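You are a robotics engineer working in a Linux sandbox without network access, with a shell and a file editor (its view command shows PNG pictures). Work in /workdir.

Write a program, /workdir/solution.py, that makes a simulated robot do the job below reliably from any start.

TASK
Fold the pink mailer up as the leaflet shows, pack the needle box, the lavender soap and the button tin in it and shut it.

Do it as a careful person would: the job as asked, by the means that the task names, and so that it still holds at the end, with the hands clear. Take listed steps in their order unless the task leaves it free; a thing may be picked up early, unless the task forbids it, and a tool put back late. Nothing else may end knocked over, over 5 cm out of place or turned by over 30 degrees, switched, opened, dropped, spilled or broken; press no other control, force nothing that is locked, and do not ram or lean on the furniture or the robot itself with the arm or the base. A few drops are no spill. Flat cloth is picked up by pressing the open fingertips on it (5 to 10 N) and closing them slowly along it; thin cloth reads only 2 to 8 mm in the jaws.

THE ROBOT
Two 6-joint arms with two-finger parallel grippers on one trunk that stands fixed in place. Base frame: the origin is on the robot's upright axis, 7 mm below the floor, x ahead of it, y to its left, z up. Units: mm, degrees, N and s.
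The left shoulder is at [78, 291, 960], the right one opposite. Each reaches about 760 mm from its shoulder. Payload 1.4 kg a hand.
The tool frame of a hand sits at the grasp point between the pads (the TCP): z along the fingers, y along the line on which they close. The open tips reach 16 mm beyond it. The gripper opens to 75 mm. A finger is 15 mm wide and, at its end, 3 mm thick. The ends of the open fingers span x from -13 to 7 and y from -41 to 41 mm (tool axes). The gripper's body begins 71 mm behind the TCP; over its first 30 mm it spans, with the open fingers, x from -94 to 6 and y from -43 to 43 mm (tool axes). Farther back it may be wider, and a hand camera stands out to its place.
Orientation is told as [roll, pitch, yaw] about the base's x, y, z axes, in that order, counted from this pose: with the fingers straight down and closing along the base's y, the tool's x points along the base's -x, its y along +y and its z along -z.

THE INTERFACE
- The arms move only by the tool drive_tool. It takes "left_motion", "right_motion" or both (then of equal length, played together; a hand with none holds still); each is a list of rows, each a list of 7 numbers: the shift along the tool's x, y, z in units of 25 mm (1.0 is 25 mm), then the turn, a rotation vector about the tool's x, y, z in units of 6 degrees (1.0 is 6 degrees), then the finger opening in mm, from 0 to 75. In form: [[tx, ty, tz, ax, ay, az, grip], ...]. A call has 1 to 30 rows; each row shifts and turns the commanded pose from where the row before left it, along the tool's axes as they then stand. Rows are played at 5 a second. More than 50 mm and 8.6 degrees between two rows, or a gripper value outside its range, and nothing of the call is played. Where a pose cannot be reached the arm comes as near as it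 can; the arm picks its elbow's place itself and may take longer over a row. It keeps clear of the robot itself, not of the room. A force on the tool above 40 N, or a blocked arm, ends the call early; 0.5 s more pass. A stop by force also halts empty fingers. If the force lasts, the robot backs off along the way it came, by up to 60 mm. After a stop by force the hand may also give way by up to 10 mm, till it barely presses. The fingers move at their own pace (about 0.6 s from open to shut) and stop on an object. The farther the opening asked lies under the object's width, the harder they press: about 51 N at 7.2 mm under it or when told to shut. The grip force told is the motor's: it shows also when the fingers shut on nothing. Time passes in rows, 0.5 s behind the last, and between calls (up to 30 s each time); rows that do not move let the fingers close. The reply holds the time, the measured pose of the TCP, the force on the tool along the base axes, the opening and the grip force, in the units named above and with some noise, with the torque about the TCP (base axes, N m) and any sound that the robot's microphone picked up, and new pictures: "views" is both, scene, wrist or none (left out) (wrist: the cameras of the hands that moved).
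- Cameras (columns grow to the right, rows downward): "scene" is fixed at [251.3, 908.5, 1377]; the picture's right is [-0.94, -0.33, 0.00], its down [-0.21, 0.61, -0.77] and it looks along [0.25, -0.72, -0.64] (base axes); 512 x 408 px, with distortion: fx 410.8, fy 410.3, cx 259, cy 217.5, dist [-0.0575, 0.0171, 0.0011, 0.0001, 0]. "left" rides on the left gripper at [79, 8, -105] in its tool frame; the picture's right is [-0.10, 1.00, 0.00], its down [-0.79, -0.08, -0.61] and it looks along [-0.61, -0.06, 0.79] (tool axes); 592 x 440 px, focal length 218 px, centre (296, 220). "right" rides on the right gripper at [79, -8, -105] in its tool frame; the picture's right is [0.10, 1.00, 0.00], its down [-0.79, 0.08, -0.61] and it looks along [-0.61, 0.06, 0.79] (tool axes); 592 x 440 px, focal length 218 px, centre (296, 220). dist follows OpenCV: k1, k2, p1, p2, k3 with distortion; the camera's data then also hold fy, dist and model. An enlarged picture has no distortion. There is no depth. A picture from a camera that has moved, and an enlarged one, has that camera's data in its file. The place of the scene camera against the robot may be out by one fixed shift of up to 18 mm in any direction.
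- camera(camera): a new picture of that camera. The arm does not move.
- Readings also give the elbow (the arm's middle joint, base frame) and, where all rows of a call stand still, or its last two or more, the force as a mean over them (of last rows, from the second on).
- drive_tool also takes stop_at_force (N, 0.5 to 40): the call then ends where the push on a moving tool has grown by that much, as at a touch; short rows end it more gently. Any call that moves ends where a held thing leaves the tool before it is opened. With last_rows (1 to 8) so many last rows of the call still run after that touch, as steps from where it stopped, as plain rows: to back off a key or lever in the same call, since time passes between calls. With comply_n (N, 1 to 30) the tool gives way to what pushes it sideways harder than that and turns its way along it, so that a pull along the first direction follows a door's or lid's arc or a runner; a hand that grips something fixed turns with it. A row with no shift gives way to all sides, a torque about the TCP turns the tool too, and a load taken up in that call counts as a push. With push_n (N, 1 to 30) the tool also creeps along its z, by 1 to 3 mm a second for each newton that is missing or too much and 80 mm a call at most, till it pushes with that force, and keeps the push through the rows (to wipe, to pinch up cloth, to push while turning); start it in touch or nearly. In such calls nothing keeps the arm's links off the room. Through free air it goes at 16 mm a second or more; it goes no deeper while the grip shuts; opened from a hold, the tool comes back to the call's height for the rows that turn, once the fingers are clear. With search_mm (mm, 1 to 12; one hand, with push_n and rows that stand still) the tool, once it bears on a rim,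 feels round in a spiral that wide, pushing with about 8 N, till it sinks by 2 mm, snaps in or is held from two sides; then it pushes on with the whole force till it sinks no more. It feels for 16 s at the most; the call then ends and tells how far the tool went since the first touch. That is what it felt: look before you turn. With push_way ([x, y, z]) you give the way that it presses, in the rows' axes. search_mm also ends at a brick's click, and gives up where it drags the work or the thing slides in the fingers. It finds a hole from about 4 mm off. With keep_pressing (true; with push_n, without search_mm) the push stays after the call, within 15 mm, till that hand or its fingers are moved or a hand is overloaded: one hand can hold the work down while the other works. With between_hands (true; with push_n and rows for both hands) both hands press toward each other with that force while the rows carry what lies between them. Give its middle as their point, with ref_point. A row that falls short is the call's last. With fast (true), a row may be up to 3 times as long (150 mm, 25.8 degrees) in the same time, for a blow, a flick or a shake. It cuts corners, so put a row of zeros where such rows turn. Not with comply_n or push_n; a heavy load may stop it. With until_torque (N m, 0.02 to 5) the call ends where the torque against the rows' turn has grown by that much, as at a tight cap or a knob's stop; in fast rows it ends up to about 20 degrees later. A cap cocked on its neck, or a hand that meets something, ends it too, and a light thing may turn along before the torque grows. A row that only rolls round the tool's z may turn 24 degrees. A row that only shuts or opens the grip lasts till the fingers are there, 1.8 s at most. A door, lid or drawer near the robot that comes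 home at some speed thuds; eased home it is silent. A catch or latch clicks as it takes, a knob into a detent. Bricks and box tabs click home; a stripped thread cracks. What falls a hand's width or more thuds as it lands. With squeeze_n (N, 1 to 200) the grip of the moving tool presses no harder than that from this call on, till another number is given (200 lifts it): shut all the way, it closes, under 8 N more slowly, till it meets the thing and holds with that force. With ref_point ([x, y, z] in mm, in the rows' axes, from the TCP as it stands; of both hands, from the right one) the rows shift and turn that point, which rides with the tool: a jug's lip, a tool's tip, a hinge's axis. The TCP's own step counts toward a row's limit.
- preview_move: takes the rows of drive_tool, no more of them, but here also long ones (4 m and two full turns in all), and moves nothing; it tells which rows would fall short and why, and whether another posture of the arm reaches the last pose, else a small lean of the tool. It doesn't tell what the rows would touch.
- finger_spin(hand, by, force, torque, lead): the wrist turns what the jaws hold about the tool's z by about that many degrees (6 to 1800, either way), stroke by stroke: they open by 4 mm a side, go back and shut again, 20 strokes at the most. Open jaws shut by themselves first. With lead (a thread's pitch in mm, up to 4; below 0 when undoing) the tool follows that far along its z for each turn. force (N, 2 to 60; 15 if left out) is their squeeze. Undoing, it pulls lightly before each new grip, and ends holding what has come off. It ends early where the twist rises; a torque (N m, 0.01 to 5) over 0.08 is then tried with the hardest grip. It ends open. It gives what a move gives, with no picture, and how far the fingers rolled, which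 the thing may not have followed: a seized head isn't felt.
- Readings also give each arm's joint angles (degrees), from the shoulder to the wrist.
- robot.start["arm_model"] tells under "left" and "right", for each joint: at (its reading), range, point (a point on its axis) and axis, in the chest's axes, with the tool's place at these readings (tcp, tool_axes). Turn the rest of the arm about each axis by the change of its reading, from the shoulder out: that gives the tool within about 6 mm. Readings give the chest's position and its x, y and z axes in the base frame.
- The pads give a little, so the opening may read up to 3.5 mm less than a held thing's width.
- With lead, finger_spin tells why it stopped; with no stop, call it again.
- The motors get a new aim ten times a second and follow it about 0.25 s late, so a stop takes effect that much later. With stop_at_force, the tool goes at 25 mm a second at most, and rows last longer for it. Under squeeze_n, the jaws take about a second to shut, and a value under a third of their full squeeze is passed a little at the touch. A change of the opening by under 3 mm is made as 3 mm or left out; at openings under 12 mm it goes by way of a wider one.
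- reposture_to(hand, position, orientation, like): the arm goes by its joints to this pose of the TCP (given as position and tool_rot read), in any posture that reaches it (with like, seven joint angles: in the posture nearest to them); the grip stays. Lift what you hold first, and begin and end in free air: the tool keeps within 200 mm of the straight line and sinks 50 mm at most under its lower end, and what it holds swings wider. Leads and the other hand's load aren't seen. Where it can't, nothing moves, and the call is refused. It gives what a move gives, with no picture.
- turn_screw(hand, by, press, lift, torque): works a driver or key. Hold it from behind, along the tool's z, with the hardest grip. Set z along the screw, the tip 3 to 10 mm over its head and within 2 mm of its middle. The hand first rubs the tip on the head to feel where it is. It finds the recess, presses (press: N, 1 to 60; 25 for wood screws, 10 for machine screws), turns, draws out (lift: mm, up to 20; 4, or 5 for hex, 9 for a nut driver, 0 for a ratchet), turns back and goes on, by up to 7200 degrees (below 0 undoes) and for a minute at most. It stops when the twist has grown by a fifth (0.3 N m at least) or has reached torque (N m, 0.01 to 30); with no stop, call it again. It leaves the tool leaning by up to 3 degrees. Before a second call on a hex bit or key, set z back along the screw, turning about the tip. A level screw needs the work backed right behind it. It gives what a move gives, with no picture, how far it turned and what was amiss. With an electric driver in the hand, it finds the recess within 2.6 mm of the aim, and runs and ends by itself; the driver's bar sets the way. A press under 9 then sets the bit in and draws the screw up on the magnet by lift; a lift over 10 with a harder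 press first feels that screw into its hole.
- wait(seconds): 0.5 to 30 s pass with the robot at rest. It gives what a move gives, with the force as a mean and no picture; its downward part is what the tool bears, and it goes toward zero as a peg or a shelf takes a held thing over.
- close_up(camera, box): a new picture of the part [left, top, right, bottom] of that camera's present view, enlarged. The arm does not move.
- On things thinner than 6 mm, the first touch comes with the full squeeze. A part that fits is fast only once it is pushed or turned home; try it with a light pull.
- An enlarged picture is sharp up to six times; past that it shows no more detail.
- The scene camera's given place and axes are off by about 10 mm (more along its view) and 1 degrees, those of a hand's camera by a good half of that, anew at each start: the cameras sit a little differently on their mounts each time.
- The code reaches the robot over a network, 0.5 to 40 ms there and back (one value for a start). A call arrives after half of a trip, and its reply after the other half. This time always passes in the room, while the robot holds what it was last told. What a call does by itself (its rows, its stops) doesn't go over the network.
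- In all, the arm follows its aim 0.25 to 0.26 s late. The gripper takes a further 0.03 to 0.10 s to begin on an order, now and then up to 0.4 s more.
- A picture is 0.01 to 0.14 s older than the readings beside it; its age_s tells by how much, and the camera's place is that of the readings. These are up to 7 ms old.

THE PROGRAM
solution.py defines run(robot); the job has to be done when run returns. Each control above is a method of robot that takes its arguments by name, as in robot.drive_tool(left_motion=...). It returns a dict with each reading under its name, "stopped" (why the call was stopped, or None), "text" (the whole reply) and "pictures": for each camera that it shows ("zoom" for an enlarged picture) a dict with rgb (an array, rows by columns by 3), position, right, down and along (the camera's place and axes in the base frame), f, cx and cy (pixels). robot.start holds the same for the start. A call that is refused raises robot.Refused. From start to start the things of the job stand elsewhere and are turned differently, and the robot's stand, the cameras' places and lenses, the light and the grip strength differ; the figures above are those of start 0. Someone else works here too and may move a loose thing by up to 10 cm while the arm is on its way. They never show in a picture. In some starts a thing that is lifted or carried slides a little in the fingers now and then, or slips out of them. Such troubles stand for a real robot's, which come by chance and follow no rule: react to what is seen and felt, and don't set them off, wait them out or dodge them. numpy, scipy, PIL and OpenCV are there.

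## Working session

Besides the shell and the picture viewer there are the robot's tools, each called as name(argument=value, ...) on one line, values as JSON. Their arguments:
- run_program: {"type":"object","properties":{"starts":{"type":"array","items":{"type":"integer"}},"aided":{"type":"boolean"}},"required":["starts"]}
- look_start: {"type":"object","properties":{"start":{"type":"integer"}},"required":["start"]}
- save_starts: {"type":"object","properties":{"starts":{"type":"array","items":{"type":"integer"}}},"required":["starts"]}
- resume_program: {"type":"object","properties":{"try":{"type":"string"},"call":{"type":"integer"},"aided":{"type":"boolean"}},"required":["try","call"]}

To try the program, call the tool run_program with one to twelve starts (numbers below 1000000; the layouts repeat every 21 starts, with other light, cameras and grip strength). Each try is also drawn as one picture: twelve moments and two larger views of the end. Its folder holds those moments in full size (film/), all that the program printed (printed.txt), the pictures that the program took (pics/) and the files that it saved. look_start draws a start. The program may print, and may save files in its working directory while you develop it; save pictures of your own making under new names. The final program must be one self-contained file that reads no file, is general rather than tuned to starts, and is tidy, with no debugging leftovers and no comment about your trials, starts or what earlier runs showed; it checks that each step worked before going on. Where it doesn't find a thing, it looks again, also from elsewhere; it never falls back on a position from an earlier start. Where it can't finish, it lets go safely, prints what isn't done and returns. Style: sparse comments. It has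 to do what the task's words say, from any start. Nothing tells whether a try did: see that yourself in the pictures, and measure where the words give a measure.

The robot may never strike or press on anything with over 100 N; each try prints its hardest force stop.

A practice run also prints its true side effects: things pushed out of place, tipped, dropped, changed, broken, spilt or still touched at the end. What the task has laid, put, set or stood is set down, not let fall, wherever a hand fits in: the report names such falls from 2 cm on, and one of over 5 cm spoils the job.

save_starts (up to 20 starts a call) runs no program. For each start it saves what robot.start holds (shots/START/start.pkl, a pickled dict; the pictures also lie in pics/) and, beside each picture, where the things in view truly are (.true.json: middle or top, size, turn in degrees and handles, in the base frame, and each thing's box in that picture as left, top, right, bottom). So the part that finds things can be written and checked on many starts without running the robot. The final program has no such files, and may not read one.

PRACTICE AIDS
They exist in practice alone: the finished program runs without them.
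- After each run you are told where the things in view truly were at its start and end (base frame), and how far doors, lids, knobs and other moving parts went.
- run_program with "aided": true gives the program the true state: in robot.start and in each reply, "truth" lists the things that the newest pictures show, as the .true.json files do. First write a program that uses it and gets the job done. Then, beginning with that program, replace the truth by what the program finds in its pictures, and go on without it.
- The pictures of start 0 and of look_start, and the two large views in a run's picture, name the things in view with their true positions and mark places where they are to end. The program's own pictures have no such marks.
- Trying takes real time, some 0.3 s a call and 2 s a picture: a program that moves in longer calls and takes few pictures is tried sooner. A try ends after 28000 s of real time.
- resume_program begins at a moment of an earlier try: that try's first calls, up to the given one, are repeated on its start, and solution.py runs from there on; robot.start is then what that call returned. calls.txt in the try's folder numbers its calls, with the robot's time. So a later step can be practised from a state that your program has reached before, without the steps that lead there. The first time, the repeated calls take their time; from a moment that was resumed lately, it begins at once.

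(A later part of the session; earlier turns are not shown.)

```bash
cd /workdir && cat src/30_model.py src/40_vision.py
```

```text
# ---------------------------------------------------------------- the mailer's shape

CARD = 2.8
HALF_LENGTH, HALF_DEPTH, HEIGHT = 98.4, 56.5, 73.0


def both_halves(half):
    return half + [(-u, v) for u, v in reversed(half)]


def cut_blank():
    """The panels of the flat blank, parents first: name -> (parent, point on the crease, its axis, outline)."""
    ear = [(95, 60), (144.5, 60), (148.4, 64), (148.4, 111.7), (123.3, 125.8), (95, 127.5)]
    wing = [(87, 132.7), (98.8, 134.3), (109, 138), (118, 143.2), (130.5, 153.3), (142, 165.4),
            (152.3, 179.5), (152.3, 210.7), (87, 234)]
    panels = {
        'floor': (None, (0, 0), X, both_halves([(98.4, -56.5), (98.4, 56.5)])),
        'front': ('floor', (0, -56.5), -X, both_halves([(4, -119), (9.7, -124), (11.3, -129.3),
                                                        (95, -129.3), (95, -56.5)])),
        'back': ('floor', (0, 56.5), X, both_halves([(95, 56.5), (95, 129.8)])),
        'lid': ('back', (0, 129.8), X, both_halves([(87, 129.8), (87, 239.4)])),
        'tuck': ('lid', (0, 239.4), X, both_halves([(83.3, 239.4), (83.3, 285), (82, 293), (76.5, 301.3),
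                                                    (69.5, 305.9), (61, 307.5)])),
    }
    for s in (-1, 1):
        for name, parent, crease, outline in (
                ('front ear', 'front', 95, [(u, -v) for u, v in reversed(ear)]),
                ('back ear', 'back', 95, ear),
                ('wing', 'lid', 87, wing),
                ('outer', 'floor', 98.4, [(98.4, -58), (171.4, -58), (171.4, 58), (98.4, 58)]),
                ('top', ('outer', s), 171.4, [(171.4, -54), (178.2, -54), (178.2, 54), (171.4, 54)]),
                ('inner', ('top', s), 178.2, [(178.2, -53.7), (251, -50.8), (251, -41), (254.3, -39),
                                              (254.3, -21), (251, -19), (251, 19), (254.3, 21),
                                              (254.3, 39), (251, 41), (251, 50.8), (178.2, 53.7)])):
            panels[name, s] = (parent, (s * crease, 0), -s * Y, [(s * u, v) for u, v in outline[::s]])
    return {name: (parent, vec(*pivot, 0), axis, np.array(outline, float))
            for name, (parent, pivot, axis, outline) in panels.items()}


PANELS = cut_blank()
NAMES = list(PANELS)
CREASES = NAMES[1:]


def edge_samples(spacing=5.0):
    """Points along the panels' outlines: panel number, place and outward way in the flat blank."""
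    samples = []
    for number, (_, _, _, outline) in enumerate(PANELS.values()):
        for a, b in zip(outline, np.roll(outline, -1, 0)):
            count = int(np.linalg.norm(b - a) / spacing)
            along = unit(b - a)
            samples += [(number, *(a + (b - a) * (i + 0.5) / count), 0, along[1], -along[0], 0)
                        for i in range(count)]
    samples = np.array(samples)
    return samples[:, 0].astype(int), samples[:, 1:4], samples[:, 4:]


def panel_chart():
    """The flat blank at 2 px/mm, each panel drawn with its number."""
    chart = np.full((1400, 1400), 255, np.uint8)
    for number, (_, _, _, outline) in enumerate(PANELS.values()):
        cv2.fillPoly(chart, [np.round(outline * 2 + 700).astype(np.int32)], number)
    return chart


EDGE_PANEL, EDGE_POINT, EDGE_OUTWARD = edge_samples()
CHART = panel_chart()
CHART_GAPS = np.array([ndimage.distance_transform_edt(CHART[::2, ::2] != number) for number in range(len(NAMES))],
                      np.float32)


class Mailer:
    """Where the mailer is and how far each crease is folded."""

    def __init__(self, state):
        self.state = np.array(state, float)  # x, y, z, tilt about u, tilt about v, yaw, the creases

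    @property
    def centre(self):
        return self.state[:3].copy()

    @property
    def yaw(self):
        return self.state[5]

    @property
    def axes(self):
        return turn(Z * self.yaw)

    def __getitem__(self, crease):
        return self.state[6 + CREASES.index(crease)]

    def __setitem__(self, crease, angle):
        self.state[6 + CREASES.index(crease)] = angle

    def folded(self, angles):
        copy = Mailer(self.state)
        for crease, angle in angles.items():
            copy[crease] = angle
        return copy

    def at(self, u, v, w):
        return self.centre + self.axes @ vec(u, v, w)

    def way(self, u, v, w=0):
        return self.axes @ vec(u, v, w)

    def local(self, point):
        return (point - self.centre) @ self.axes

    def placements(self):
        """For each panel, the turn and the shift that take it from the flat blank to its place."""
        turns, shifts = [self.axes @ turn([*self.state[3:5], 0])], [self.centre]
        for name, angle in zip(CREASES, self.state[6:]):
            parent, pivot, axis, _ = PANELS[name]
            i, fold = NAMES.index(parent), turn(axis * angle)
            turns.append(turns[i] @ fold)
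            shifts.append(shifts[i] + turns[i] @ (pivot - fold @ pivot))
        return np.array(turns), np.array(shifts)

    def on(self, panel, u, v, w=0):
        """Where a point of the flat blank is now, and its panel's axes."""
        turns, shifts = self.placements()
        i = NAMES.index(panel)
        return shifts[i] + turns[i] @ vec(u, v, w), turns[i]

    def cast(self, eye, rays):
        """How far along each ray each panel is met (inf where it is missed)."""
        reach = np.full((len(NAMES), len(rays)), np.inf)
        for number, (axes, shift) in enumerate(zip(*self.placements())):
            start, way = (eye - shift) @ axes, rays @ axes
            far = -start[2] / np.where(abs(way[:, 2]) < 1e-9, 1e-9, way[:, 2])
            spot = np.clip((start[:2] + way[:, :2] * far[:, None]) * 2 + 700.5, 0, 1399).astype(int)
            met = (far > 0) & (CHART[spot[:, 1], spot[:, 0]] == number)
            reach[number, met] = far[met]
        return reach

    def distance(self, points, skip=()):
        """How far points are from the card."""
        least = np.full(points.shape[:-1], 75, np.float32)
        for name, gaps, axes, shift in zip(NAMES, CHART_GAPS, *self.placements()):
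            if name not in skip:
                height = abs(points @ axes[:, 2] - shift @ axes[:, 2])
                near = height < least
                u, v = np.clip((points[near] - shift) @ axes[:, :2] + 350.5, 0, 699).astype(int).T
                least[near] = np.minimum(least[near], np.hypot(gaps[v, u], height[near]))
        return least - CARD / 2


# ---------------------------------------------------------------- seeing

class View:
    """A picture with its camera."""

    def __init__(self, picture, rig, arm=None):
        self.arm, self.rig = arm, rig
        self.rgb = np.asarray(picture['rgb'])
        self.size = vec(self.rgb.shape[1], self.rgb.shape[0])
        self.f = vec(picture['f'], picture.get('fy', picture['f']))
        self.middle = vec(picture['cx'], picture['cy']) - 0.5
        if 'dist' in picture:
            lens = np.array([[self.f[0], 0, self.middle[0]], [0, self.f[1], self.middle[1]], [0, 0, 1]])
            self.rgb = cv2.undistort(self.rgb, lens, np.asarray(picture['dist'], float))
        axes = Rotation.from_matrix(np.array([picture[k] for k in ('right', 'down', 'along')]).T).as_matrix()
        self.told = np.array(picture['position'], float), axes
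        self.postures = {each: each.q.copy() for each in rig.arms}
        if arm:
            if not hasattr(arm, 'camera'):
                tip, tool = arm.reading
                arm.camera = (self.told[0] - tip) @ tool, tool.T @ axes
            tool = axes @ arm.camera[1].T
            self.postures[arm] = solve(arm.side, self.told[0] - tool @ arm.camera[0], tool)[0]
        red, green, blue = np.moveaxis(np.log(cv2.GaussianBlur(self.rgb.astype(np.float32), (0, 0), 0.8) + 4), 2, 0)
        self.tones = np.dstack([red + blue - 2 * green, red - blue, red])  # pinkness, warmth, brightness
        self.place()

    def place(self, slip=np.zeros(6)):
        """Work out the camera's true pose; slip is a further small shift and turn of it."""
        if self.arm:
            point, axes, _ = chain(self.arm.side, self.postures[self.arm] + self.arm.offsets)
            self.hand = point + slip[:3], turn(slip[3:]) @ axes
            self.eye = self.hand[0] + self.hand[1] @ (self.arm.camera[0] + self.arm.mount[:3])
            self.axes = self.hand[1] @ turn(self.arm.mount[3:]) @ self.arm.camera[1]
        else:
            mount = self.rig.scene_mount + slip * 0.3
            self.eye, self.axes = self.told[0] + mount[:3], turn(mount[3:]) @ self.told[1]

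    def project(self, points):
        seen = (points - self.eye) @ self.axes
        return seen[..., :2] / np.maximum(seen[..., 2:], 1e-3) * self.f + self.middle

    def rays(self, pixels):
        flat = (np.asarray(pixels, float) - self.middle) / self.f
        return np.concatenate([flat, np.ones(flat.shape[:-1] + (1,))], -1) @ self.axes.T

    def ground(self, pixels, height):
        rays = self.rays(pixels)
        return self.eye + rays * (height - self.eye[2]) / np.minimum(rays[..., 2:], -1e-3)

    def within(self, pixels, margin=2):
        return ((pixels >= margin) & (pixels <= self.size - 1 - margin)).all(-1)

    def sample(self, pixels):
        """The tones at a two-dimensional array of pixels."""
        pixels = np.clip(pixels, -9, 2000).astype(np.float32)
        return cv2.remap(self.tones, pixels[..., 0], pixels[..., 1], cv2.INTER_LINEAR,
                         borderMode=cv2.BORDER_REPLICATE)

    def clear(self, pixels):
        """Which pixels lie in the picture and are not covered by the robot's links."""
        rays = self.rays(pixels)
        rays /= np.linalg.norm(rays, axis=-1, keepdims=True)
        free = self.within(pixels)
        for arm, q in self.postures.items():
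            if arm is not self.arm:
                joints = chain(arm.side, q + arm.offsets)[2]
                for (a, _), (b, _) in zip(joints[1:4], joints[2:5]):
                    for ball in np.linspace(a, b, 6) - self.eye:
                        ahead = rays @ ball
                        free &= (ahead < 0) | (ball @ ball - ahead ** 2 > 55 ** 2)
        return free


def is_pink(tones):
    return (tones[..., 0] > 0.18) & (tones[..., 0] < 0.75) & (tones[..., 1] < 0.7) & (tones[..., 2] > 4.3)


def is_wood(tones):
    return (tones[..., 0] < 0.03) & (tones[..., 1] > 0.15) & (tones[..., 2] > 4.4)


def fingertips(view):
    """The pixels of the two open fingers' ends."""
    found = []
    for x, y in view.project(view.hand[0] + (TIP_MARKS - TIP) @ view.hand[1].T).astype(int):
        patch = view.rgb[y - 30:y + 45, x - 36:x + 36].max(2).astype(np.float32)
        patch = cv2.resize(cv2.GaussianBlur(patch, (0, 0), 0.6), None, fx=4, fy=4, interpolation=cv2.INTER_CUBIC)
        dark, light = np.percentile(patch[-60:], 10), np.median(patch[:150])
        labels = ndimage.label(ndimage.binary_opening(patch < (dark + light) / 2, np.ones((7, 7))))[0]
        if light < dark + 50 or not labels[-1].any():
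            return None
        rows, columns = np.nonzero(labels == np.bincount(labels[-1][labels[-1] > 0]).argmax())
        end = rows <= rows.min() + 6
        found.append([(columns[end].mean() + 0.5) / 4 - 0.5 + x - 36, rows.min() / 4 - 0.5 + y - 30])
    return np.array(found)


def match_edges(view, mailer, reach):
    """Pair the mailer's outline with pink edges up to reach mm away: panel, flat point, pixel, normal."""
    turns, shifts = mailer.placements()
    turns, shifts = turns[EDGE_PANEL], shifts[EDGE_PANEL]
    points = shifts + np.einsum('nij,nj->ni', turns, EDGE_POINT)
    outward, face = np.einsum('nij,nj->ni', turns, EDGE_OUTWARD), turns[:, :, 2]
    pixels = view.project(points)
    along = view.project(points + np.cross(face, outward)) - pixels
    normal = along[:, ::-1] * [1, -1] / (np.linalg.norm(along, axis=1, keepdims=True) + 1e-9)
    normal *= np.sign(((view.project(points + outward) - pixels) * normal).sum(1, keepdims=True))
    rim = CARD / 2 * np.sign(((view.project(points + face) - pixels) * normal).sum(1, keepdims=True))
    pixels = view.project(points + face * rim)
    depth = (points - view.eye) @ view.axes[:, 2]
    scale = view.f[0] / np.maximum(depth, 1)
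    use = np.nonzero((depth > 30) & view.clear(pixels))[0]
    for gap in (1.0, 4.0):
        beside = pixels[use] + normal[use] * np.maximum(gap * scale[use, None], gap * 0.75)
        use = use[np.isinf(mailer.cast(view.eye, view.rays(beside))).all(0)]
    if not len(use):
        return use, np.zeros((0, 3)), np.zeros((0, 2)), np.zeros((0, 2)), use
    span = np.clip(reach * scale[use], 2.5, 70)
    steps = np.arange(-int(span.max()) - 4, int(span.max()) + 5)
    line = pixels[use, None] + normal[use, None] * steps[:, None]
    tones = view.sample(line)
    level = tones[..., 0] - 0.12
    edge = ((level[:, 3:-4] > 0) & (level[:, 4:-3] <= 0) & is_pink(tones)[:, :-7] & is_wood(tones)[:, 7:]
            & (tones[:, 7:, 2] > tones[:, :-7, 2] - 0.6) & view.within(line)[:, 7:])
    away = np.where(edge, abs(steps[3:-4] + 0.5), np.inf)
    best, good = away.argmin(1) + 3, away.min(1) <= span
    before, after = level[good, best[good]], level[good, best[good] + 1]
    hit = use[good]
    found = pixels[hit] + normal[hit] * (steps[best[good]] + before / (before - after))[:, None]
    return EDGE_PANEL[hit], EDGE_POINT[hit] + Z * rim[hit], found, normal[hit], EDGE_PANEL[use]


def edge_errors(view, placements, match):
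    panel, flat, found, normal, _ = match
    points = placements[1][panel] + np.einsum('nij,nj->ni', placements[0][panel], flat)
    return ((view.project(points) - found) * normal).sum(1)


def improve(errors, values, prior, spread, tolerance):
    """Robust Gauss-Newton steps on pixel errors, held to a prior; returns the values and their spread."""
    free = np.nonzero(spread)[0]
    base = errors(values)
    slope = np.stack([errors(values + 0.02 * np.eye(len(values))[i]) - base for i in free], 1) / 0.02
    hold, step = np.diag(spread[free] ** -2.0), np.zeros(len(free))
    for _ in range(5):
        weight = 0.25 / (tolerance ** 2 + (base + slope @ step) ** 2)
        normal = slope.T @ (slope * weight[:, None]) + hold
        step = np.linalg.solve(normal, hold @ (prior - values)[free] - slope.T @ (base * weight))
    values, spread = values.copy(), spread.copy()
    values[free] += step
    spread[free] = np.sqrt(np.diag(np.linalg.inv(normal)))
    errors(values)
    return values, spread


def table_grid(height, cell):
    x, y = np.meshgrid(np.arange(0, 1000, cell), np.arange(-750, 850, cell), indexing='ij')
    return np.dstack([x, y, np.full(x.shape, height)]).astype(float)


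def find_blank(views, height, cell=8):
    """Search the whole table for the flat blank; returns it and the share of it that was seen."""
    grid = table_grid(height, cell)
    votes = np.zeros(grid.shape[:2], np.float32)
    for view in views:
        pixels = view.project(grid)
        tones = view.sample(pixels)
        votes += view.within(pixels) * (is_pink(tones).astype(np.float32) - is_wood(tones))
    half = 330 // cell
    votes = np.pad(np.clip(votes, -1, 1), half)
    around = np.dstack(np.meshgrid(*[np.arange(-half, half + 1) * cell] * 2, indexing='ij'))
    best = (-np.inf, None)
    for yaw in range(-180, 180, 3):
        spot = np.clip(around @ turn(Z * yaw)[:2, :2] * 2 + 700, 0, 1399).astype(int)
        shape = CHART[spot[..., 1], spot[..., 0]] < 255
        pattern = 2.0 * shape - ndimage.binary_dilation(shape, iterations=3)
        _, score, _, (j, i) = cv2.minMaxLoc(cv2.matchTemplate(votes, pattern.astype(np.float32), cv2.TM_CCORR))
        if score / abs(pattern).sum() > best[0]:
            best = score / abs(pattern).sum(), Mailer([*grid[i, j], 0, 0, yaw] + [0] * len(CREASES))
    return best[1], best[0]


def calibrate(rig, views, blank):
    """Fit the joints' offsets, the cameras' mounts and the flat blank's place to pictures of the blank."""
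    marks = {}
    for arm in rig.arms:
        own = [view for view in views if view.arm is arm]
        seen = [tips for tips in map(fingertips, own) if tips is not None]
        if not seen:
            raise Trouble(f'the {arm.side} camera does not show its fingertips')
        marks[own[0]] = np.median(seen, 0)

    def apply(values):
        blank.state[:6], rig.scene_mount = values[:6], values[6:12]
        for arm, part in zip(rig.arms, values[12:].reshape(2, 2, 6)):
            arm.offsets, arm.mount = part
        for view in views:
            view.place()

    def errors(values):
        apply(values)
        placements = blank.placements()
        tips = [(view.project(view.hand[0] + (TIP_MARKS - TIP) @ view.hand[1].T) - pixels).ravel()
                for view, pixels in marks.items()]
        return np.concatenate(tips * 150 + [edge_errors(view, placements, match) * min(1, 400 / view.f[0])
                                            for view, match in zip(views, matches)])

    prior = np.r_[blank.state[:6], np.zeros(30)]
    spread = np.r_[30, 30, 12, 0, 0, 5, [12] * 3, [1] * 3, ([0.6] * 3 + [1.2] * 2 + [2] + [4] * 3 + [0.5] * 3) * 2] / 3
    values = prior
    for reach in (0, 40, 40, 25, 25, 15, 10, 6, 6):
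        matches = [match_edges(view, blank, reach) for view in views] if reach else []
        values = improve(errors, values, prior, spread, max(reach / 5, 1.5))[0]
    return np.median(abs(errors(values)[1200:])), sum(len(m[0]) for m in matches) / sum(len(m[4]) for m in matches)


def track(views, mailer, spread, reaches=(20, 12, 6, 4)):
    """Fit the mailer's state to some pictures, given how far each value may be off; returns the new spread."""
    size = len(mailer.state)

    def errors(values):
        mailer.state = values[:size].copy()
        placements = mailer.placements()
        for i, slip in enumerate(values[size:].reshape(-1, 6)):
            if (slip != slips[i]).any():
                slips[i] = slip
                views[i].place(slip)
        return np.concatenate([edge_errors(view, placements, match) for view, match in zip(views, matches)])

    slips = np.zeros((len(views), 6))
    for view in views:
        view.place()
    values = prior = np.r_[mailer.state, slips.ravel()]
    spread = np.r_[spread, ([1.3] * 3 + [0.3] * 3) * len(views)]
    for reach in reaches:
        matches = [match_edges(view, mailer, reach) for view in views]
        values, left = improve(errors, values, prior, spread, max(reach / 5, 0.8))
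    return left[:size]
```

```bash
cd /workdir && cat src/45_plan.py src/50_survey.py src/60_work.py; cat exp/dbg.py build.sh
```

```text
# ---------------------------------------------------------------- keeping clear

def hand_balls():
    """Balls that fill the shut hand: place from the fingertips, radius, finger (-1, 0, 1) and room wanted."""
    balls = []
    for finger in (-1, 1):
        for back, radius, across in ((3, 1.5, [0]), (6, 1.7, [-1]), (9, 2, [-2]), (13, 2.4, [-11, -4, 3]),
                                     (18, 2.8, [-18, -7, 3]), (25, 3.5, [-26, -12, 2]), (34, 5, [-34, -17, 1]),
                                     (45, 7, [-42, -22, -1]), (58, 10, [-58, -32, -4]), (73, 12, [-79, -42, -5])):
            balls += [(x, finger * radius, -back, radius, finger, min(back * 0.2 - 0.5, 10)) for x in across]
    balls += [(x, y, -92, 14, 0, 10) for x in (-80, -55, -30, -5) for y in (-29, 0, 29)]
    balls += [(-42, 0, -back, 32, 0, 12) for back in (125, 155)]
    balls += [(x, 0, -128, 10, 0, 10) for x in (10, 30, 50)] + [(86, 0, -130, 26, 0, 10)]
    return np.array(balls, float)


def all_attitudes():
    leans = [turn(heading(around) * tilt) for tilt in range(0, 101, 10)
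             for around in np.linspace(0, 360, max(4 * round(6.4 * sin(tilt) + 0.45), 1), endpoint=False)]
    return (np.array(leans)[:, None] @ DOWN @ spin(Z, np.arange(0, 360, 15))).reshape(-1, 3, 3)


def pinching(normal, play=(0,)):
    """Attitudes that close along a way, give or take some degrees of twist."""
    first = np.roll(attitude(normal, Z + 0.001 * X), -1, 1)
    both = np.array([first, first @ spin(Z, 180)])
    return (both[:, None, None] @ spin(Y, np.arange(0, 360, 5))[:, None] @ spin(Z, vec(*play))).reshape(-1, 3, 3)


HAND = hand_balls()
BALL_RADIUS = np.r_[HAND[:, 3], 36, 36, 48, 42, 36, 36, 36, 42]
BALL_ROOM = np.r_[HAND[:, 5], [14] * 8]
BULKY = BALL_RADIUS > 6
ATTITUDES = all_attitudes()
PLATE = vec(60, 0, 873), vec(125, 425, 22)


def balls(side, q, grip):
    tip, axes, joints = chain(side, q)
    hand = tip[..., None, :] + (HAND[:, :3] + np.outer(HAND[:, 4], Y) * grip / 2) @ np.swapaxes(axes, -1, -2)
    (elbow, _), (cuff, _), (wrist, motor) = joints[2:5]
    return np.concatenate([hand, np.stack([wrist, wrist + 58 * motor, *np.linspace(elbow, cuff, 6)], -2)], -2)


def box_distance(points, middle, half, axes=np.eye(3)):
    return np.linalg.norm(np.maximum(abs((points - middle) @ axes) - half, 0), axis=-1)


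class Planner:
    """Finds postures and paths that keep the hands clear of the mailer, the table's things and each other."""

    def __init__(self, rig, table):
        self.rig, self.table = rig, table
        self.boxes = [PLATE]
        self.chance = np.random.default_rng(0)

    def body(self, arm):
        return balls(arm.side, solve(arm.side, *arm.aim)[0], arm.grip)

    def crowding(self, arm, q, grip, shapes, others, touch=(), least=0):
        """By how many mm each posture lacks the room it wants."""
        points = balls(arm.side, q, grip)
        gaps = points[..., 2] - self.table + 2
        for shape in shapes:
            gaps = np.minimum(gaps, shape.distance(points, touch))
            if touch:
                gaps[..., BULKY] = np.minimum(gaps[..., BULKY], shape.distance(points[..., BULKY, :]) + 8)
        for box in self.boxes:
            gaps = np.minimum(gaps, box_distance(points, *box))
        lack = (np.maximum(BALL_ROOM, least) + BALL_RADIUS - gaps).max(-1)
        coarse = BALL_RADIUS > 11
        coarse[[0, 10]] = True
        for other in others:
            apart = distance.cdist(points[..., coarse, :].reshape(-1, 3), other[coarse]) - BALL_RADIUS[coarse]
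            lack = np.maximum(lack, (22 + BALL_RADIUS[coarse] - apart.min(1).reshape(*lack.shape, -1)).max(-1))
        return lack

    def stroke(self, arm, points, others=()):
        """Choose the hand's attitude at each point of a stroke; returns its cost and its waypoints.

        A point names at (a place, or a function of the attitudes) and the mailer's shape by then. It may
        name the attitudes allowed (options), a cost of them (wish) and the panels that the fingers may touch.
        """
        layers, grip = [], 0
        for point in points:
            grip = point.get('grip', grip)
            axes = point.get('options', point['shape'].axes @ ATTITUDES)
            at = point['at'](axes) if callable(point['at']) else np.tile(point['at'], (len(axes), 1))
            q, slack = arm.joints_for(at, axes)
            cost = 3 / np.maximum(slack - 2, 0.1) + (q[:, 4] / 75) ** 8 + point.get('wish', lambda _: 0)(axes)
            keep = np.nonzero((slack > 3.5) & (cost < 40))[0]
            before = np.zeros(len(keep), int)
            if layers and len(keep):
                _, last_axes, last_q, last_cost, _ = layers[-1]
                change = 12 * (3 - axes[keep].reshape(-1, 9) @ last_axes.reshape(-1, 9).T)
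                change = change * point.get('steady', 1) + last_cost + 99 * (abs(q[keep, 5:] - last_q[:, 5]) > 70)
                before = change.argmin(1)
                cost[keep] += change.min(1)
            if len(keep):
                lack = self.crowding(arm, q[keep] + arm.offsets, grip, [point['shape'], *point.get('later', ())],
                                     others, point.get('touch', ()))
                cost[keep] += np.maximum(lack, 0) ** 2 / 2
            good = cost[keep] < 90
            if not good.any():
                return np.inf, None
            keep = keep[good]
            layers.append((at[keep], axes[keep], q[keep] + arm.offsets, cost[keep], before[good]))
        path, index = [], layers[-1][3].argmin()
        for point, (at, axes, q, _, before) in zip(points[::-1], layers[::-1]):
            path.insert(0, dict(point, at=at[index], axes=axes[index], q=q[index]))
            index = before[index]
        return layers[-1][3].min(), path

    def route(self, arm, goal, mailer, grip=None, least=10):
        """Waypoints through free air from the arm's aim to a posture."""
        start, others = solve(arm.side, *arm.aim)[0], [self.body(self.rig.other(arm))]
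        grip = arm.grip if grip is None else grip

        def lack(q):
            return self.crowding(arm, q, grip, [mailer], others, least=least)

        def free(a, b):
            lacks = lack(np.linspace(a, b, int(span(a, b) / 1.6) + 2))
            steps = np.arange(len(lacks))
            return (lacks <= np.maximum(np.maximum(lacks[0] + 1 - steps, lacks[-1] + 1 - steps[::-1]), -3)).all()

        def search():
            if free(start, goal):
                return []
            noise = self.chance.normal(0, [14, 16, 16, 20, 22, 30], (500, 6)) * self.chance.uniform(0.2, 1.6, (500, 1))
            vias = start + (goal - start) * self.chance.uniform(0, 1, (500, 1)) + noise
            vias = np.clip(vias, np.maximum(JOINT_LOW + 6, [-180, -180, 35, -180, -180, -180]), JOINT_HIGH - 6)
            vias = vias[lack(vias) < -6]
            near, far = [], []
            for via in vias[np.argsort(span(start, vias) + span(vias, goal))]:
                leaves, arrives = free(start, via), free(via, goal)
                if leaves and arrives:
                    return [via]
                near, far = near + [via] * int(leaves), far + [via] * int(arrives)
                for pair in [(via, end) for end in far[:5] if leaves] + [(end, via) for end in near[:5] if arrives]:
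                    if free(*pair):
                        return list(pair)
            raise Trouble(f'the {arm.side} hand finds no free way')

        stops = [start, *search(), goal]
        postures = np.vstack([np.linspace(a, b, int(span(a, b) / 6.5) + 2)[1:] for a, b in zip(stops, stops[1:])])
        return [dict(at=at, axes=axes, step=45, push=0 * Z, grip=grip)
                for at, axes in zip(*chain(arm.side, postures)[:2])]


def span(a, b):
    """The length of a move between two postures, in weighted degrees."""
    return np.linalg.norm((a - b) * [1.3, 1.2, 1.1, 0.9, 0.9, 0.9], axis=-1)


# ---------------------------------------------------------------- getting to know the place

USUAL_TABLE = 742.0
PARKED = {'left': vec(25, 5, 95, 70, 0, 0), 'right': vec(-25, 5, 95, 70, 0, 0)}


def by_joints(arm, q):
    """Waypoints from the arm's aim to a posture, straight in its joints."""
    start = solve(arm.side, *arm.aim)[0]
    count = int(abs((q - start) * [2, 2, 2, 1.2, 1.2, 1]).max() / 5.5) + 2
    return [dict(zip(('at', 'axes'), chain(arm.side, each)[:2]), step=40) for each in np.linspace(start, q, count)[1:]]


def lookouts(arm, target, count):
    """Postures, as unlike as can be, from which the hand's camera looks down on a target."""
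    chance, found = np.random.default_rng(0), []
    swing = bearing(target - SHOULDER[arm.side])
    for q in chance.uniform([swing - 45, -10, 40, 0, -40, -95], [swing + 45, 60, 125, 82, 40, 95], (20000, 6)):
        tip, axes, joints = chain(arm.side, q)
        eye, gaze = tip + axes @ vec(81, 0, -121), axes @ vec(-0.4, 0, 0.92)
        if (gaze[2] < -0.6 and 130 < tip[2] - target[2] < 300 and 230 < min(tip[0], eye[0])
                and max(tip[0], eye[0], joints[4][0][0]) < 540 and eye[2] - target[2] > 200
                and tip[1] * np.sign(SHOULDER[arm.side][1]) > -120
                and np.linalg.norm(eye + gaze * (target[2] - eye[2]) / gaze[2] - target) < 90):
            found.append(q)
            if len(found) == 150:
                break
    chosen = found[:1]
    while len(chosen) < min(count, len(found)):
        gaps = np.linalg.norm((np.array(found)[:, None] - chosen) * [1.5, 1.5, 1, 1, 1, 0.5], axis=2)
        chosen.append(found[gaps.min(1).argmax()])
    return sorted(chosen, key=lambda q: q[5])


def survey(rig):
    """Find the blank, and calibrate both arms and all cameras on it."""
    pictures = rig.robot.start['pictures']
    views = [View(pictures['scene'], rig)] + [View(pictures[arm.side], rig, arm) for arm in rig.arms]
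    blank, seen = find_blank(views, USUAL_TABLE)
    rig.move_together({arm: by_joints(arm, PARKED[arm.side]) for arm in rig.arms})
    views = [rig.view()]
    for arm in rig.arms:
        ways, errors = [], []
        for q in lookouts(arm, blank.at(0, 60, 0), 9):
            rig.move(arm, *by_joints(arm, q), dict(rows=2))
            ways.append(arm.way)
            errors.append(arm.joints_for(*arm.aim)[0] - arm.q)
            views.append(rig.view(arm))
        arm.lag += (np.array(ways) * errors).sum(0) / (len(ways) + 1)
        arm.sag += np.sum(errors, 0) / (len(ways) + 3)
        rig.move(arm, *by_joints(arm, PARKED[arm.side]))
    print(calibrate(rig, views, blank))
    for arm in rig.arms:
        arm.aim = chain(arm.side, PARKED[arm.side] + arm.offsets)[:2]
    return blank, views


# ---------------------------------------------------------------- working with both hands

def upright(axes):
    return (angle_to(axes[..., 2], -Z) / 22) ** 2 + (axes[..., 2, 1] / 0.3) ** 2


class Hands:
    """Strokes by one hand while the other holds the mailer down."""

    def __init__(self, rig, mailer):
        self.rig, self.mailer = rig, mailer
        self.planner = Planner(rig, mailer.centre[2] - CARD / 2)
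        self.holder = None

    def travel(self, arm, q, grip=None):
        return self.planner.route(arm, q, self.mailer, grip)

    def park(self, arm):
        if arm is self.holder:
            self.let_go()
        if span(solve(arm.side, *arm.aim)[0], PARKED[arm.side]) > 8:
            self.rig.move(arm, *self.travel(arm, PARKED[arm.side]))

    def let_go(self):
        if self.holder:
            arm, self.holder = self.holder, None
            tip, axes = arm.aim
            self.rig.move(arm, dict(push=0 * Z, rows=2), dict(at=tip + 10 * Z - 12 * axes[:, 2]))

    def clashes(self, arm, path):
        """Whether the other hand is in the way of a path."""
        body = [self.planner.body(self.rig.other(arm))]
        return any(self.planner.crowding(arm, point['q'][None], 40, [], body)
                   > max(self.planner.crowding(arm, point['q'][None], 40, [], []), 4) for point in path)

    def best_hold(self, arm, spots, shapes, others):
        plans = [self.planner.stroke(arm, [dict(at=spot, shape=self.mailer, later=shapes, wish=upright)], others)
                 for spot in spots]
        return min(((cost + rank, path) for rank, (cost, path) in enumerate(plans)), key=lambda plan: plan[0])

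    def share(self, strokes, spots):
        """Choose one of some strokes, the hand for it and the other hand's hold."""
        plans = []
        for number, points in enumerate(strokes):
            shapes = [point['shape'] for point in points[::2] + points[-1:]]
            if self.holder and min(np.linalg.norm(spots - self.holder.aim[0], axis=1)) < 25:
                lack = self.planner.crowding(self.holder, solve(self.holder.side, *self.holder.aim)[0][None], 0,
                                             shapes, [])[0]
                cost, path = self.planner.stroke(self.rig.other(self.holder), points, [self.planner.body(self.holder)])
                plans.append((cost + max(lack, 0) ** 2 / 2 - 8, number, self.rig.other(self.holder), path, None))
            for arm in self.rig.arms:
                other = self.rig.other(arm)
                cost, path = self.planner.stroke(arm, points)
                if cost < min([plan[0] for plan in plans] + [90]):
                    bodies = [balls(arm.side, point['q'], 20) for point in path]
                    more, hold = self.best_hold(other, spots, shapes, bodies)
                    plans.append((cost + more, number, arm, path, hold))
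                    if more > 15:
                        more, hold = self.best_hold(other, spots, shapes, [0 * bodies[0] + p['at'] for p in path])
                        if hold:
                            cost, path = self.planner.stroke(arm, points, [balls(other.side, hold[0]['q'], 0)])
                            plans.append((cost + more, number, arm, path, hold))
        cost, *plan = min(plans, key=lambda plan: plan[0], default=[np.inf])
        print('   plans', [(round(p[0]) if p[0] < 999 else '-', p[1], p[2].side[0], bool(p[4])) for p in plans])  # DEBUG
        if np.isinf(cost):
            raise Trouble('the hands do not reach')
        return plan

    def prepare(self, strokes, spots, force=14):
        """Set the holding hand down for one of some strokes; returns its number, the free hand and its path."""
        number, arm, path, hold = self.share(strokes, np.array([self.mailer.at(*spot, CARD / 2) for spot in spots]))
        if hold:
            self.let_go()
            other, (hold,) = self.rig.other(arm), hold
            if self.clashes(other, [hold]):
                self.park(arm)
            above = solve(other.side, hold['at'] + 18 * Z, hold['axes'])[0]
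            self.rig.move(other, *self.travel(other, above, 0), dict(at=hold['at'], step=5),
                          dict(push=-force * Z, rows=3))
            self.holder = other
        return number, arm, path

    def follow(self, arm, path):
        self.rig.move(arm, *self.travel(arm, path[0]['q'], path[0].get('grip', 0)), *path)


import pickle, os, time
np.set_printoptions(precision=1,suppress=True,linewidth=200)
TRUE={'front wall':'front','back wall':'back','lid':'lid','tuck flap':'tuck'}
for _n,_s in(('left',-1),('right',1)):
    for _a,_b in(('front ear','front ear'),('back ear','back ear'),('lid wing','wing'),('outer wall','outer'),('wall top','top'),('inner wall','inner')): TRUE[_n+' '+_a]=(_b,_s)
def short(n): return n if isinstance(n,str) else ''.join(w[0] for w in n[0].split())+'-+'[n[1]>0]
def fmt(m): return f'{m.state[:3]} y{m.yaw:.1f} '+(f't{m.state[3:5]} ' if abs(m.state[3:5]).max()>.5 else '')+' '.join(f'{short(n)}={m[n]:.0f}' for n in CREASES if abs(m[n])>=1)
class Spy:
    def __init__(s,robot):
        s.robot=robot;s.start=robot.start;s.Refused=robot.Refused;s.n=0;s.T={};s.moved=0;s.note(robot.start)
    def note(s,r):
        for t in r.get('truth') or []: t['n']=s.n;s.T[TRUE.get(t['name'].replace('pink mailer ',''),t['name'])]=t
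        for l in r['text'].split('\n'):
            if 'sound' in l or 'heard' in l: print('   ##',s.n,l)
        if r.get('stopped'): print('   ## STOP',s.n,r['stopped'])
    def __getattr__(s,k):
        def f(**kw):
            r=getattr(s.robot,k)(**kw);s.n+=1
            if k=='drive_tool': s.moved=s.n
            s.note(r);return r
        return f
    def true(s):
        m=s.T.get('pink mailer')
        if not m: return ''
        return 'T '+(f"{[int(c) for c in m['centre']]} y{m['yaw']:.0f} "+(f"t{m['tilt']} " if m['tilt'] else '') if m['n']>=s.moved else '')+' '.join(f"{short(n)}={s.T[n]['now']:.0f}" for n in CREASES if n in s.T and s.T[n]['n']>=s.moved and abs(s.T[n]['now'])>=1)
    def mailer(s):
        m=s.T['pink mailer'];return Mailer([*m['centre'],0,0,m['yaw']]+[s.T[n]['now'] if n in s.T else 0 for n in CREASES])
def overlay(view,m,name=None,reach=6):
    im=np.ascontiguousarray(view.rgb[...,::-1]).copy()
    tu,sh=m.placements();P=sh[EDGE_PANEL]+np.einsum('nij,nj->ni',tu[EDGE_PANEL],EDGE_POINT)
    vis=(m.cast(view.eye,P-view.eye).min(0)>.985)&((P-view.eye)@view.axes[:,2]>10)
    for p in view.project(P[vis]):
        if abs(p).max()<3000: cv2.circle(im,(int(round(p[0])),int(round(p[1]))),1,(255,0,0),-1)
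    for p in match_edges(view,m,reach)[2]: im[int(round(p[1]))%im.shape[0],int(round(p[0]))%im.shape[1]]=(0,255,0)
    if name: cv2.imwrite(name,im)
    return im
def save_state(rig,name,**more):
    n=rig.robot.n+getattr(rig,'n0',0)
    pickle.dump(dict(arms=[dict(a.__dict__) for a in rig.arms],scene=rig.scene_mount,n=n,more=more),open(name+'.state','wb'));print('== state',name,'call',n)
def load_state(rig,path):
    d=pickle.load(open(path,'rb'));rig.scene_mount=d['scene'];rig.n0=d['n']
    for a,s in zip(rig.arms,d['arms']): a.__dict__.update(s)
    return d['more']
def save_views(views,name):
    pickle.dump([{**{k:x for k,x in v.__dict__.items() if k not in('rig','tones')},'arm':v.arm and v.arm.side,'postures':{a.side:q for a,q in v.postures.items()}} for v in views],open(name,'wb'))
def load_views(rig,name):
    out=[]
    for d in pickle.load(open(name,'rb')):
        v=View(dict(rgb=d['rgb'],f=1,cx=0,cy=0,right=X,down=Y,along=Z,position=Z),rig);v.__dict__.update(d)
        v.arm=d['arm'] and getattr(rig,d['arm']);v.postures={getattr(rig,s):q for s,q in d['postures'].items()};v.place();out.append(v)
    return out
def show(rig,arm,m,tag=''):
    print(rig.robot.n,tag,arm.side[0],m.local(arm.tip),'e',(arm.tip-arm.aim[0])@m.axes,'F',arm.felt@m.axes,f'w{arm.width:.1f}' if arm.width>.3 else '',rig.robot.true())
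DRY=False
def resume(robot,path):
    rig=Rig(Spy(robot));more=load_state(rig,'/workdir/runs/'+path+'.state');H=globals().get('Job',Hands)(rig,Mailer(more['m']))
    if more.get('holder'): H.holder=getattr(rig,more['holder'])
    H.bias=more.get('bias',vec(4.7,-4.6,-1.8))
    if path.startswith('008'):
        for a in rig.arms: a.lag=TYPICAL_LAG.copy();a.sag*=0
    return rig,H,H.mailer
def keep(H,name): save_state(H.rig,name,m=H.mailer.state,holder=H.holder and H.holder.side,bias=H.bias)
def peek(H,tag='',arm=None,adopt=True):
    H.rig.view(arm);S=H.rig.robot;print(S.n,tag,S.true())
    if DRY or not adopt: return
    t=S.T.get('pink mailer')
    if t and t['n']>=S.moved: H.mailer.state[:2]=t['centre'][:2]+H.bias[:2];H.mailer.state[5]=t['yaw']
    for n in CREASES:
        if n in S.T and S.T[n]['n']>=S.moved: H.mailer[n]=S.T[n]['now']
#!/bin/bash
cd /workdir; cat src/*.py exp/dbg.py > /tmp/l.py
if [ -z "$1" ]; then cat src/*.py > solution.py; else cat /tmp/l.py "$@" > solution.py; fi
python3 -m py_compile solution.py
```

```bash
cd /workdir && cat exp/e12.py exp/e14.py exp/e15.py exp/e16.py exp/dry.py exp/off.py; ls runs
```

```text
def run(robot):
    rig=Rig(Spy(robot));m=Mailer(load_state(rig,'/workdir/runs/015_start19/a.state')['m']);L,Rr=rig.arms
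    u,v=m.way(1,0),m.way(0,1)
    def arc(a,r): return m.at(-98.4-r*cos(a),0,r*sin(a))
    def att(a,s=0): return attitude(u*sin(a)-Z*cos(a)+s*v,-v)
    rig.move(L,*by_joints(L,solve('left',m.at(-264,0,20),att(0))[0]),dict(at=m.at(-258,0,0),step=5),dict(push=-2.5*Z,rows=2));z=m.local(L.tip)
    rig.move(L,dict(at=m.at(-252,0,z[2]),step=2),dict(push=4*u-2.5*Z,rows=3));show(rig,L,m)
    for a,f in((2,3),(6,3),(15,3),(25,3),(35,3),(45,2)):
        rig.move(L,dict(at=arc(a,152),push=f*(u*cos(a)-Z*sin(a)),step=4,axes=att(a*.7,a/150)),views='wrist');show(rig,L,m,a)
    rig.move(L,dict(at=arc(35,175),push=0*Z,step=8),dict(at=arc(3,175)),views='wrist');show(rig,L,m,'rel')
    rig.move(L,dict(rows=30),views='wrist');show(rig,L,m,'rel')
    rig.move(L,dict(at=arc(2,175),axes=att(62,.6)),dict(at=arc(2,130),step=8))
    for a in(20,30,40,50,60): rig.move(L,dict(at=arc(a,130-(a-20)*1.8),step=8),views='wrist');show(rig,L,m,a)
    for top in(70,90,110,125):
        for a in (top-15,top): rig.move(L,dict(at=arc(a,58),step=6,axes=att(62,.6)),views='wrist');show(rig,L,m,a)
        rig.move(L,*[dict(at=arc(a,58),step=12) for a in range(top,top-61,-10)],views='wrist');show(rig,L,m,'rel')
    rig.move(L,dict(rows=90),views='wrist');show(rig,L,m,'rel')
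    save_state(rig,'a',m=m.state)
def pry(m,name,s,edge,v,top):
    pivot=abs(PANELS[name,s][1][0]);r=edge-pivot;out=m.way(s,0)
    def wish(a): return lambda R:(angle_to(R[...,1]*np.sign(R[...,1]@out)[...,None],out*cos(a)+Z*sin(a))/(5+a/2))**2+(R[...,2]@m.way(0,1)/(.1+a/60))**2
    pts=[dict(at=m.at(s*(edge+14),v,22),shape=m,wish=wish(0)),dict(at=m.at(s*(edge+7),v,-1.4),shape=m,wish=wish(0),step=5,steady=9)]
    for a in(4,12,25,40,top):
        d=out*cos(a)+Z*sin(a)
        pts.append(dict(at=m.at(s*pivot,v,0)+(r+1.5)*d,push=-3*d,shape=m.folded({(name,s):a}),touch=[(name,s)],wish=wish(a*.6),step=4,a=a,steady=3))
    return pts
def do_pry(H,arm,path,s):
    m,rig=H.mailer,H.rig;out=m.way(s,0)
    H.follow(arm,path[:2]+[dict(push=-2.5*Z,rows=2)]);show(rig,arm,m,'down');z=arm.tip[2]
    at=path[1]['at']-6*out;at[2]=z
    rig.move(arm,dict(at=at,step=2),dict(push=-4*out-2.5*Z,rows=3));show(rig,arm,m,'in')
    for p in path[2:]: rig.move(arm,p,views='wrist');show(rig,arm,m,p['a'])
    rig.move(arm,dict(at=p['at']-p['push']*7,push=0*Z,step=8));return z
def run(robot):
    rig,H,m=resume(robot,'008_start19/cal')
    for wall,t in(('front',-1),):
        n,arm,path=H.prepare([pry(m,wall+' ear',s,148.4,t*100,55) for s in(1,)],[(-20,10),(0,0)]);s=1;ear=(wall+' ear',s);show(rig,H.holder,m)
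        z=do_pry(H,arm,path,s)-m.centre[2];m[ear]=20;peek(H,'rel',arm)
        out=m.way(s,0)
        wish=lambda R:(angle_to(R[...,2],-out*sin(55)-Z*cos(55))/10)**2+(R[...,1]@m.way(0,1)/.3)**2
        pts=[dict(at=m.at(s*165,t*105,16),shape=m,wish=wish),dict(at=m.at(s*150,t*105,z+4),shape=m,wish=wish,step=5),
             dict(at=m.at(s*104,t*105,z+3),shape=m.folded({ear:65}),touch=[ear],wish=wish,step=6,a=0)]
        for a in(8,16,25,40,55):
            sh=m.folded({wall:a,ear:65});pts.append(dict(at=sh.on(wall,s*92,t*108,-3)[0],push=-out,shape=sh,touch=[ear,wall],wish=wish,step=4,a=a))
        c,path=H.planner.stroke(arm,pts,[H.planner.body(H.holder)]);print(c)
        H.follow(arm,path[:2])
        for p in path[2:]: rig.move(arm,p,views='wrist');show(rig,arm,m,p['a'])
        rig.move(arm,dict(at=m.at(s*160,t*140,20),push=0*Z));m[wall]=20;peek(H,'rel',arm)
        keep(H,'a')
def run(robot):
    rig,H,m=resume(robot,'020_start19/a');L,R=rig.arms;ear=('front ear',1)
    def on(sh,u,**k):
        p,A=sh.on(ear,u,-105);return dict(at=p,shape=sh,options=pinching(A[:,2]),wish=lambda R:(angle_to(R[...,2],-A[:,0])/20)**2,touch=[ear],step=6,**k)
    s0=m.folded({ear:36})
    pts=[on(s0,165,grip=24),on(s0,118),on(s0,118,grip=0,rows=5)]+[on(m.folded({ear:45,'front':a}),118,a=a) for a in(0,10,20,30,45,60)]
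    c,path=H.planner.stroke(R,pts,[H.planner.body(L)]);print(c)
    H.follow(R,path[:3]);show(rig,R,m)
    for p in path[3:]: rig.move(R,p,views='wrist');show(rig,R,m,p['a'])
    rig.move(R,*path[:4:-1],dict(grip=24,rows=3),dict(at=path[5]['at']-50*path[5]['axes'][:,2]));m['front']=20;peek(H,'rel',R)
    keep(H,'a')
    def arc(a,**k):
        sh=m.folded({'front':max(a,m['front'])});return dict(at=m.folded({'front':a}).on('front',40,-118,-5)[0],shape=sh,touch=['front'],step=8,a=a,wish=lambda R:(np.maximum(angle_to(R[...,2],sh.on('front',0,0)[1][:,2])-max(80,140-a),0)/6)**2,**k)
    m['front']=max(m['front'],25)
    pts=[dict(at=m.at(40,-140,12),shape=m)]+[arc(a) for a in(8,30,50,70,90,110,125,140)]
    n,arm,path=H.prepare([pts],[(0,10),(-40,10),(40,10),(0,30),(-70,10)],20)
    H.follow(arm,path[:2])
    for p in path[2:]: rig.move(arm,p,views='wrist');show(rig,arm,m,p['a'])
    for hold in(25,50,100,0):
        rig.move(arm,*[dict(p,step=20) for p in path[:1:-1]],views='wrist');show(rig,arm,m,'rel')
        if hold: rig.move(arm,*[dict(p,step=15) for p in path[2:]],dict(rows=hold))
    peek(H);keep(H,'b')
import re
def run(robot):
    rig,H,m=resume(robot,'021_start19/a');L,R=rig.arms;H.let_go();rng=np.random.default_rng(1);log=[]
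    def gap(q,B): return (distance.cdist(balls('right',q,0),B)-BALL_RADIUS-BALL_RADIUS[:,None]).min()
    def plate(q,B=None): return (box_distance(balls('right',q,0),*PLATE)-BALL_RADIUS).min()
    for k,(qL,qR) in enumerate((([-30,30,90,60,0,0],[0,20,100,50,0,0]),([-50,35,90,30,0,90],[0,20,100,50,0,0]),([-30,30,90,50,-20,-80],[0,20,100,50,0,0]),([25,5,95,70,0,0],[30,20,100,50,0,0]))):
        for a,q in((R,qR),(L,qL)): rig.move(a,*H.travel(a,vec(*q),0))
        qL=solve('left',*L.command)[0];B=balls('left',qL,0);q0=solve('right',*R.command)[0];f=plate if k==3 else gap;n=0
        while n<30:
            q1=rng.uniform([10,10,50,-30,-50,-100],[95,70,150,85,50,100])
            if f(q1,B)>-15: continue
            Q=np.linspace(q0,q1,150);g=np.array([f(q,B) for q in Q]);i,j=(g<75).argmax(),(g<-15).argmax()
            if k<3 and min(map(plate,Q[:j]))<40 or i<3: continue
            Q=np.vstack([np.linspace(q0,Q[i],6)[1:],np.linspace(Q[i],Q[j],26)[1:]]);rows=[];p,A=R.command;n+=1
            for p2,A2 in zip(*chain('right',Q)[:2]):
                rows.append([*(A.T@(p2-A2@TIP-p+A@TIP)/25).tolist(),*(turn_of(A.T@A2)/6).tolist(),0]);p,A=p2,A2
            if DRY: continue
            t=robot.preview_move(right_motion=rows)['text'];log.append((k,qL,Q,t))
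    pickle.dump(log,open('log.pkl','wb'))
# dry run of solution.py against a kinematic fake (reach / typo check)
import sys,pickle,os
os.makedirs('/tmp/dry',exist_ok=True);os.chdir('/tmp/dry')
exec(open('/workdir/solution.py').read())
DRY=True
class Fake:
    class Refused(Exception): pass
    def __init__(s):
        s.start=pickle.load(open('/workdir/shots/19/start.pkl','rb'));s.r=dict(s.start);s.t=0
        s.P={h:[np.array(s.r[h+'_position'],float),Rotation.from_euler('xyz',s.r[h+'_tool_rot'],degrees=True).as_matrix()@DOWN] for h in('left','right')}
    def drive_tool(s,**k):
        for h in s.P:
            for row in k.get(h+'_motion',[]):
                p,R=s.P[h];s.P[h]=[p+R@np.array(row[:3])*25,R@turn(np.array(row[3:6])*6)];s.r[h+'_width']=row[6]
            s.r[h+'_position']=s.P[h][0];s.r[h+'_tool_rot']=Rotation.from_matrix(s.P[h][1]@DOWN).as_euler('xyz',degrees=True)
        s.t+=.5+.2*len(k.get('left_motion') or k.get('right_motion'));s.r['t']=s.t
        return dict(s.r)
    def camera(s,camera): return dict(s.r)
    def close_up(s,camera,box): return dict(s.r,pictures={'zoom':s.r['pictures'][camera]})
fake=Fake();_ls=load_state
def load_state(rig,path):
    o=_ls(rig,path)
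    for a in rig.arms: fake.P[a.side]=[a.command[0]-a.command[1]@TIP,a.command[1]]
    return o
def track(views,m,spread,*a,**k): return spread*0
if len(sys.argv)<2:
    def show(*a,**k): pass
run(fake);print('dry ok, sim time',round(fake.t))
exec(open('/tmp/l.py').read())
import glob
class _R: pass
def offline(run,state='cal'):
    d=glob.glob(f'/workdir/runs/{run:03d}_*')[0]
    r=_R();r.start=pickle.load(open('/workdir/shots/0/start.pkl','rb'));rig=Rig(r)
    return rig,load_state(rig,f'{d}/{state}.state'),d
def grid(ims,cols,name='/workdir/v/a.png',scale=1):
    h=max(i.shape[0] for i in ims);w=max(i.shape[1] for i in ims);o=np.zeros((h*((len(ims)+cols-1)//cols),w*cols,3),np.uint8)
    for k,i in enumerate(ims): o[k//cols*h:k//cols*h+i.shape[0],k%cols*w:k%cols*w+i.shape[1]]=i
    cv2.imwrite(name,cv2.resize(o,None,fx=scale,fy=scale,interpolation=cv2.INTER_AREA))
002_start16
003_start0
004_start1
005_start19
006_start19
007_start19
008_start19
009_start19
010_start19
011_start19
012_start19
013_start19
014_start19
015_start19
016_start19
017_start19
018_start19
019_start19
020_start19
021_start19
022_start19
023_start19
```

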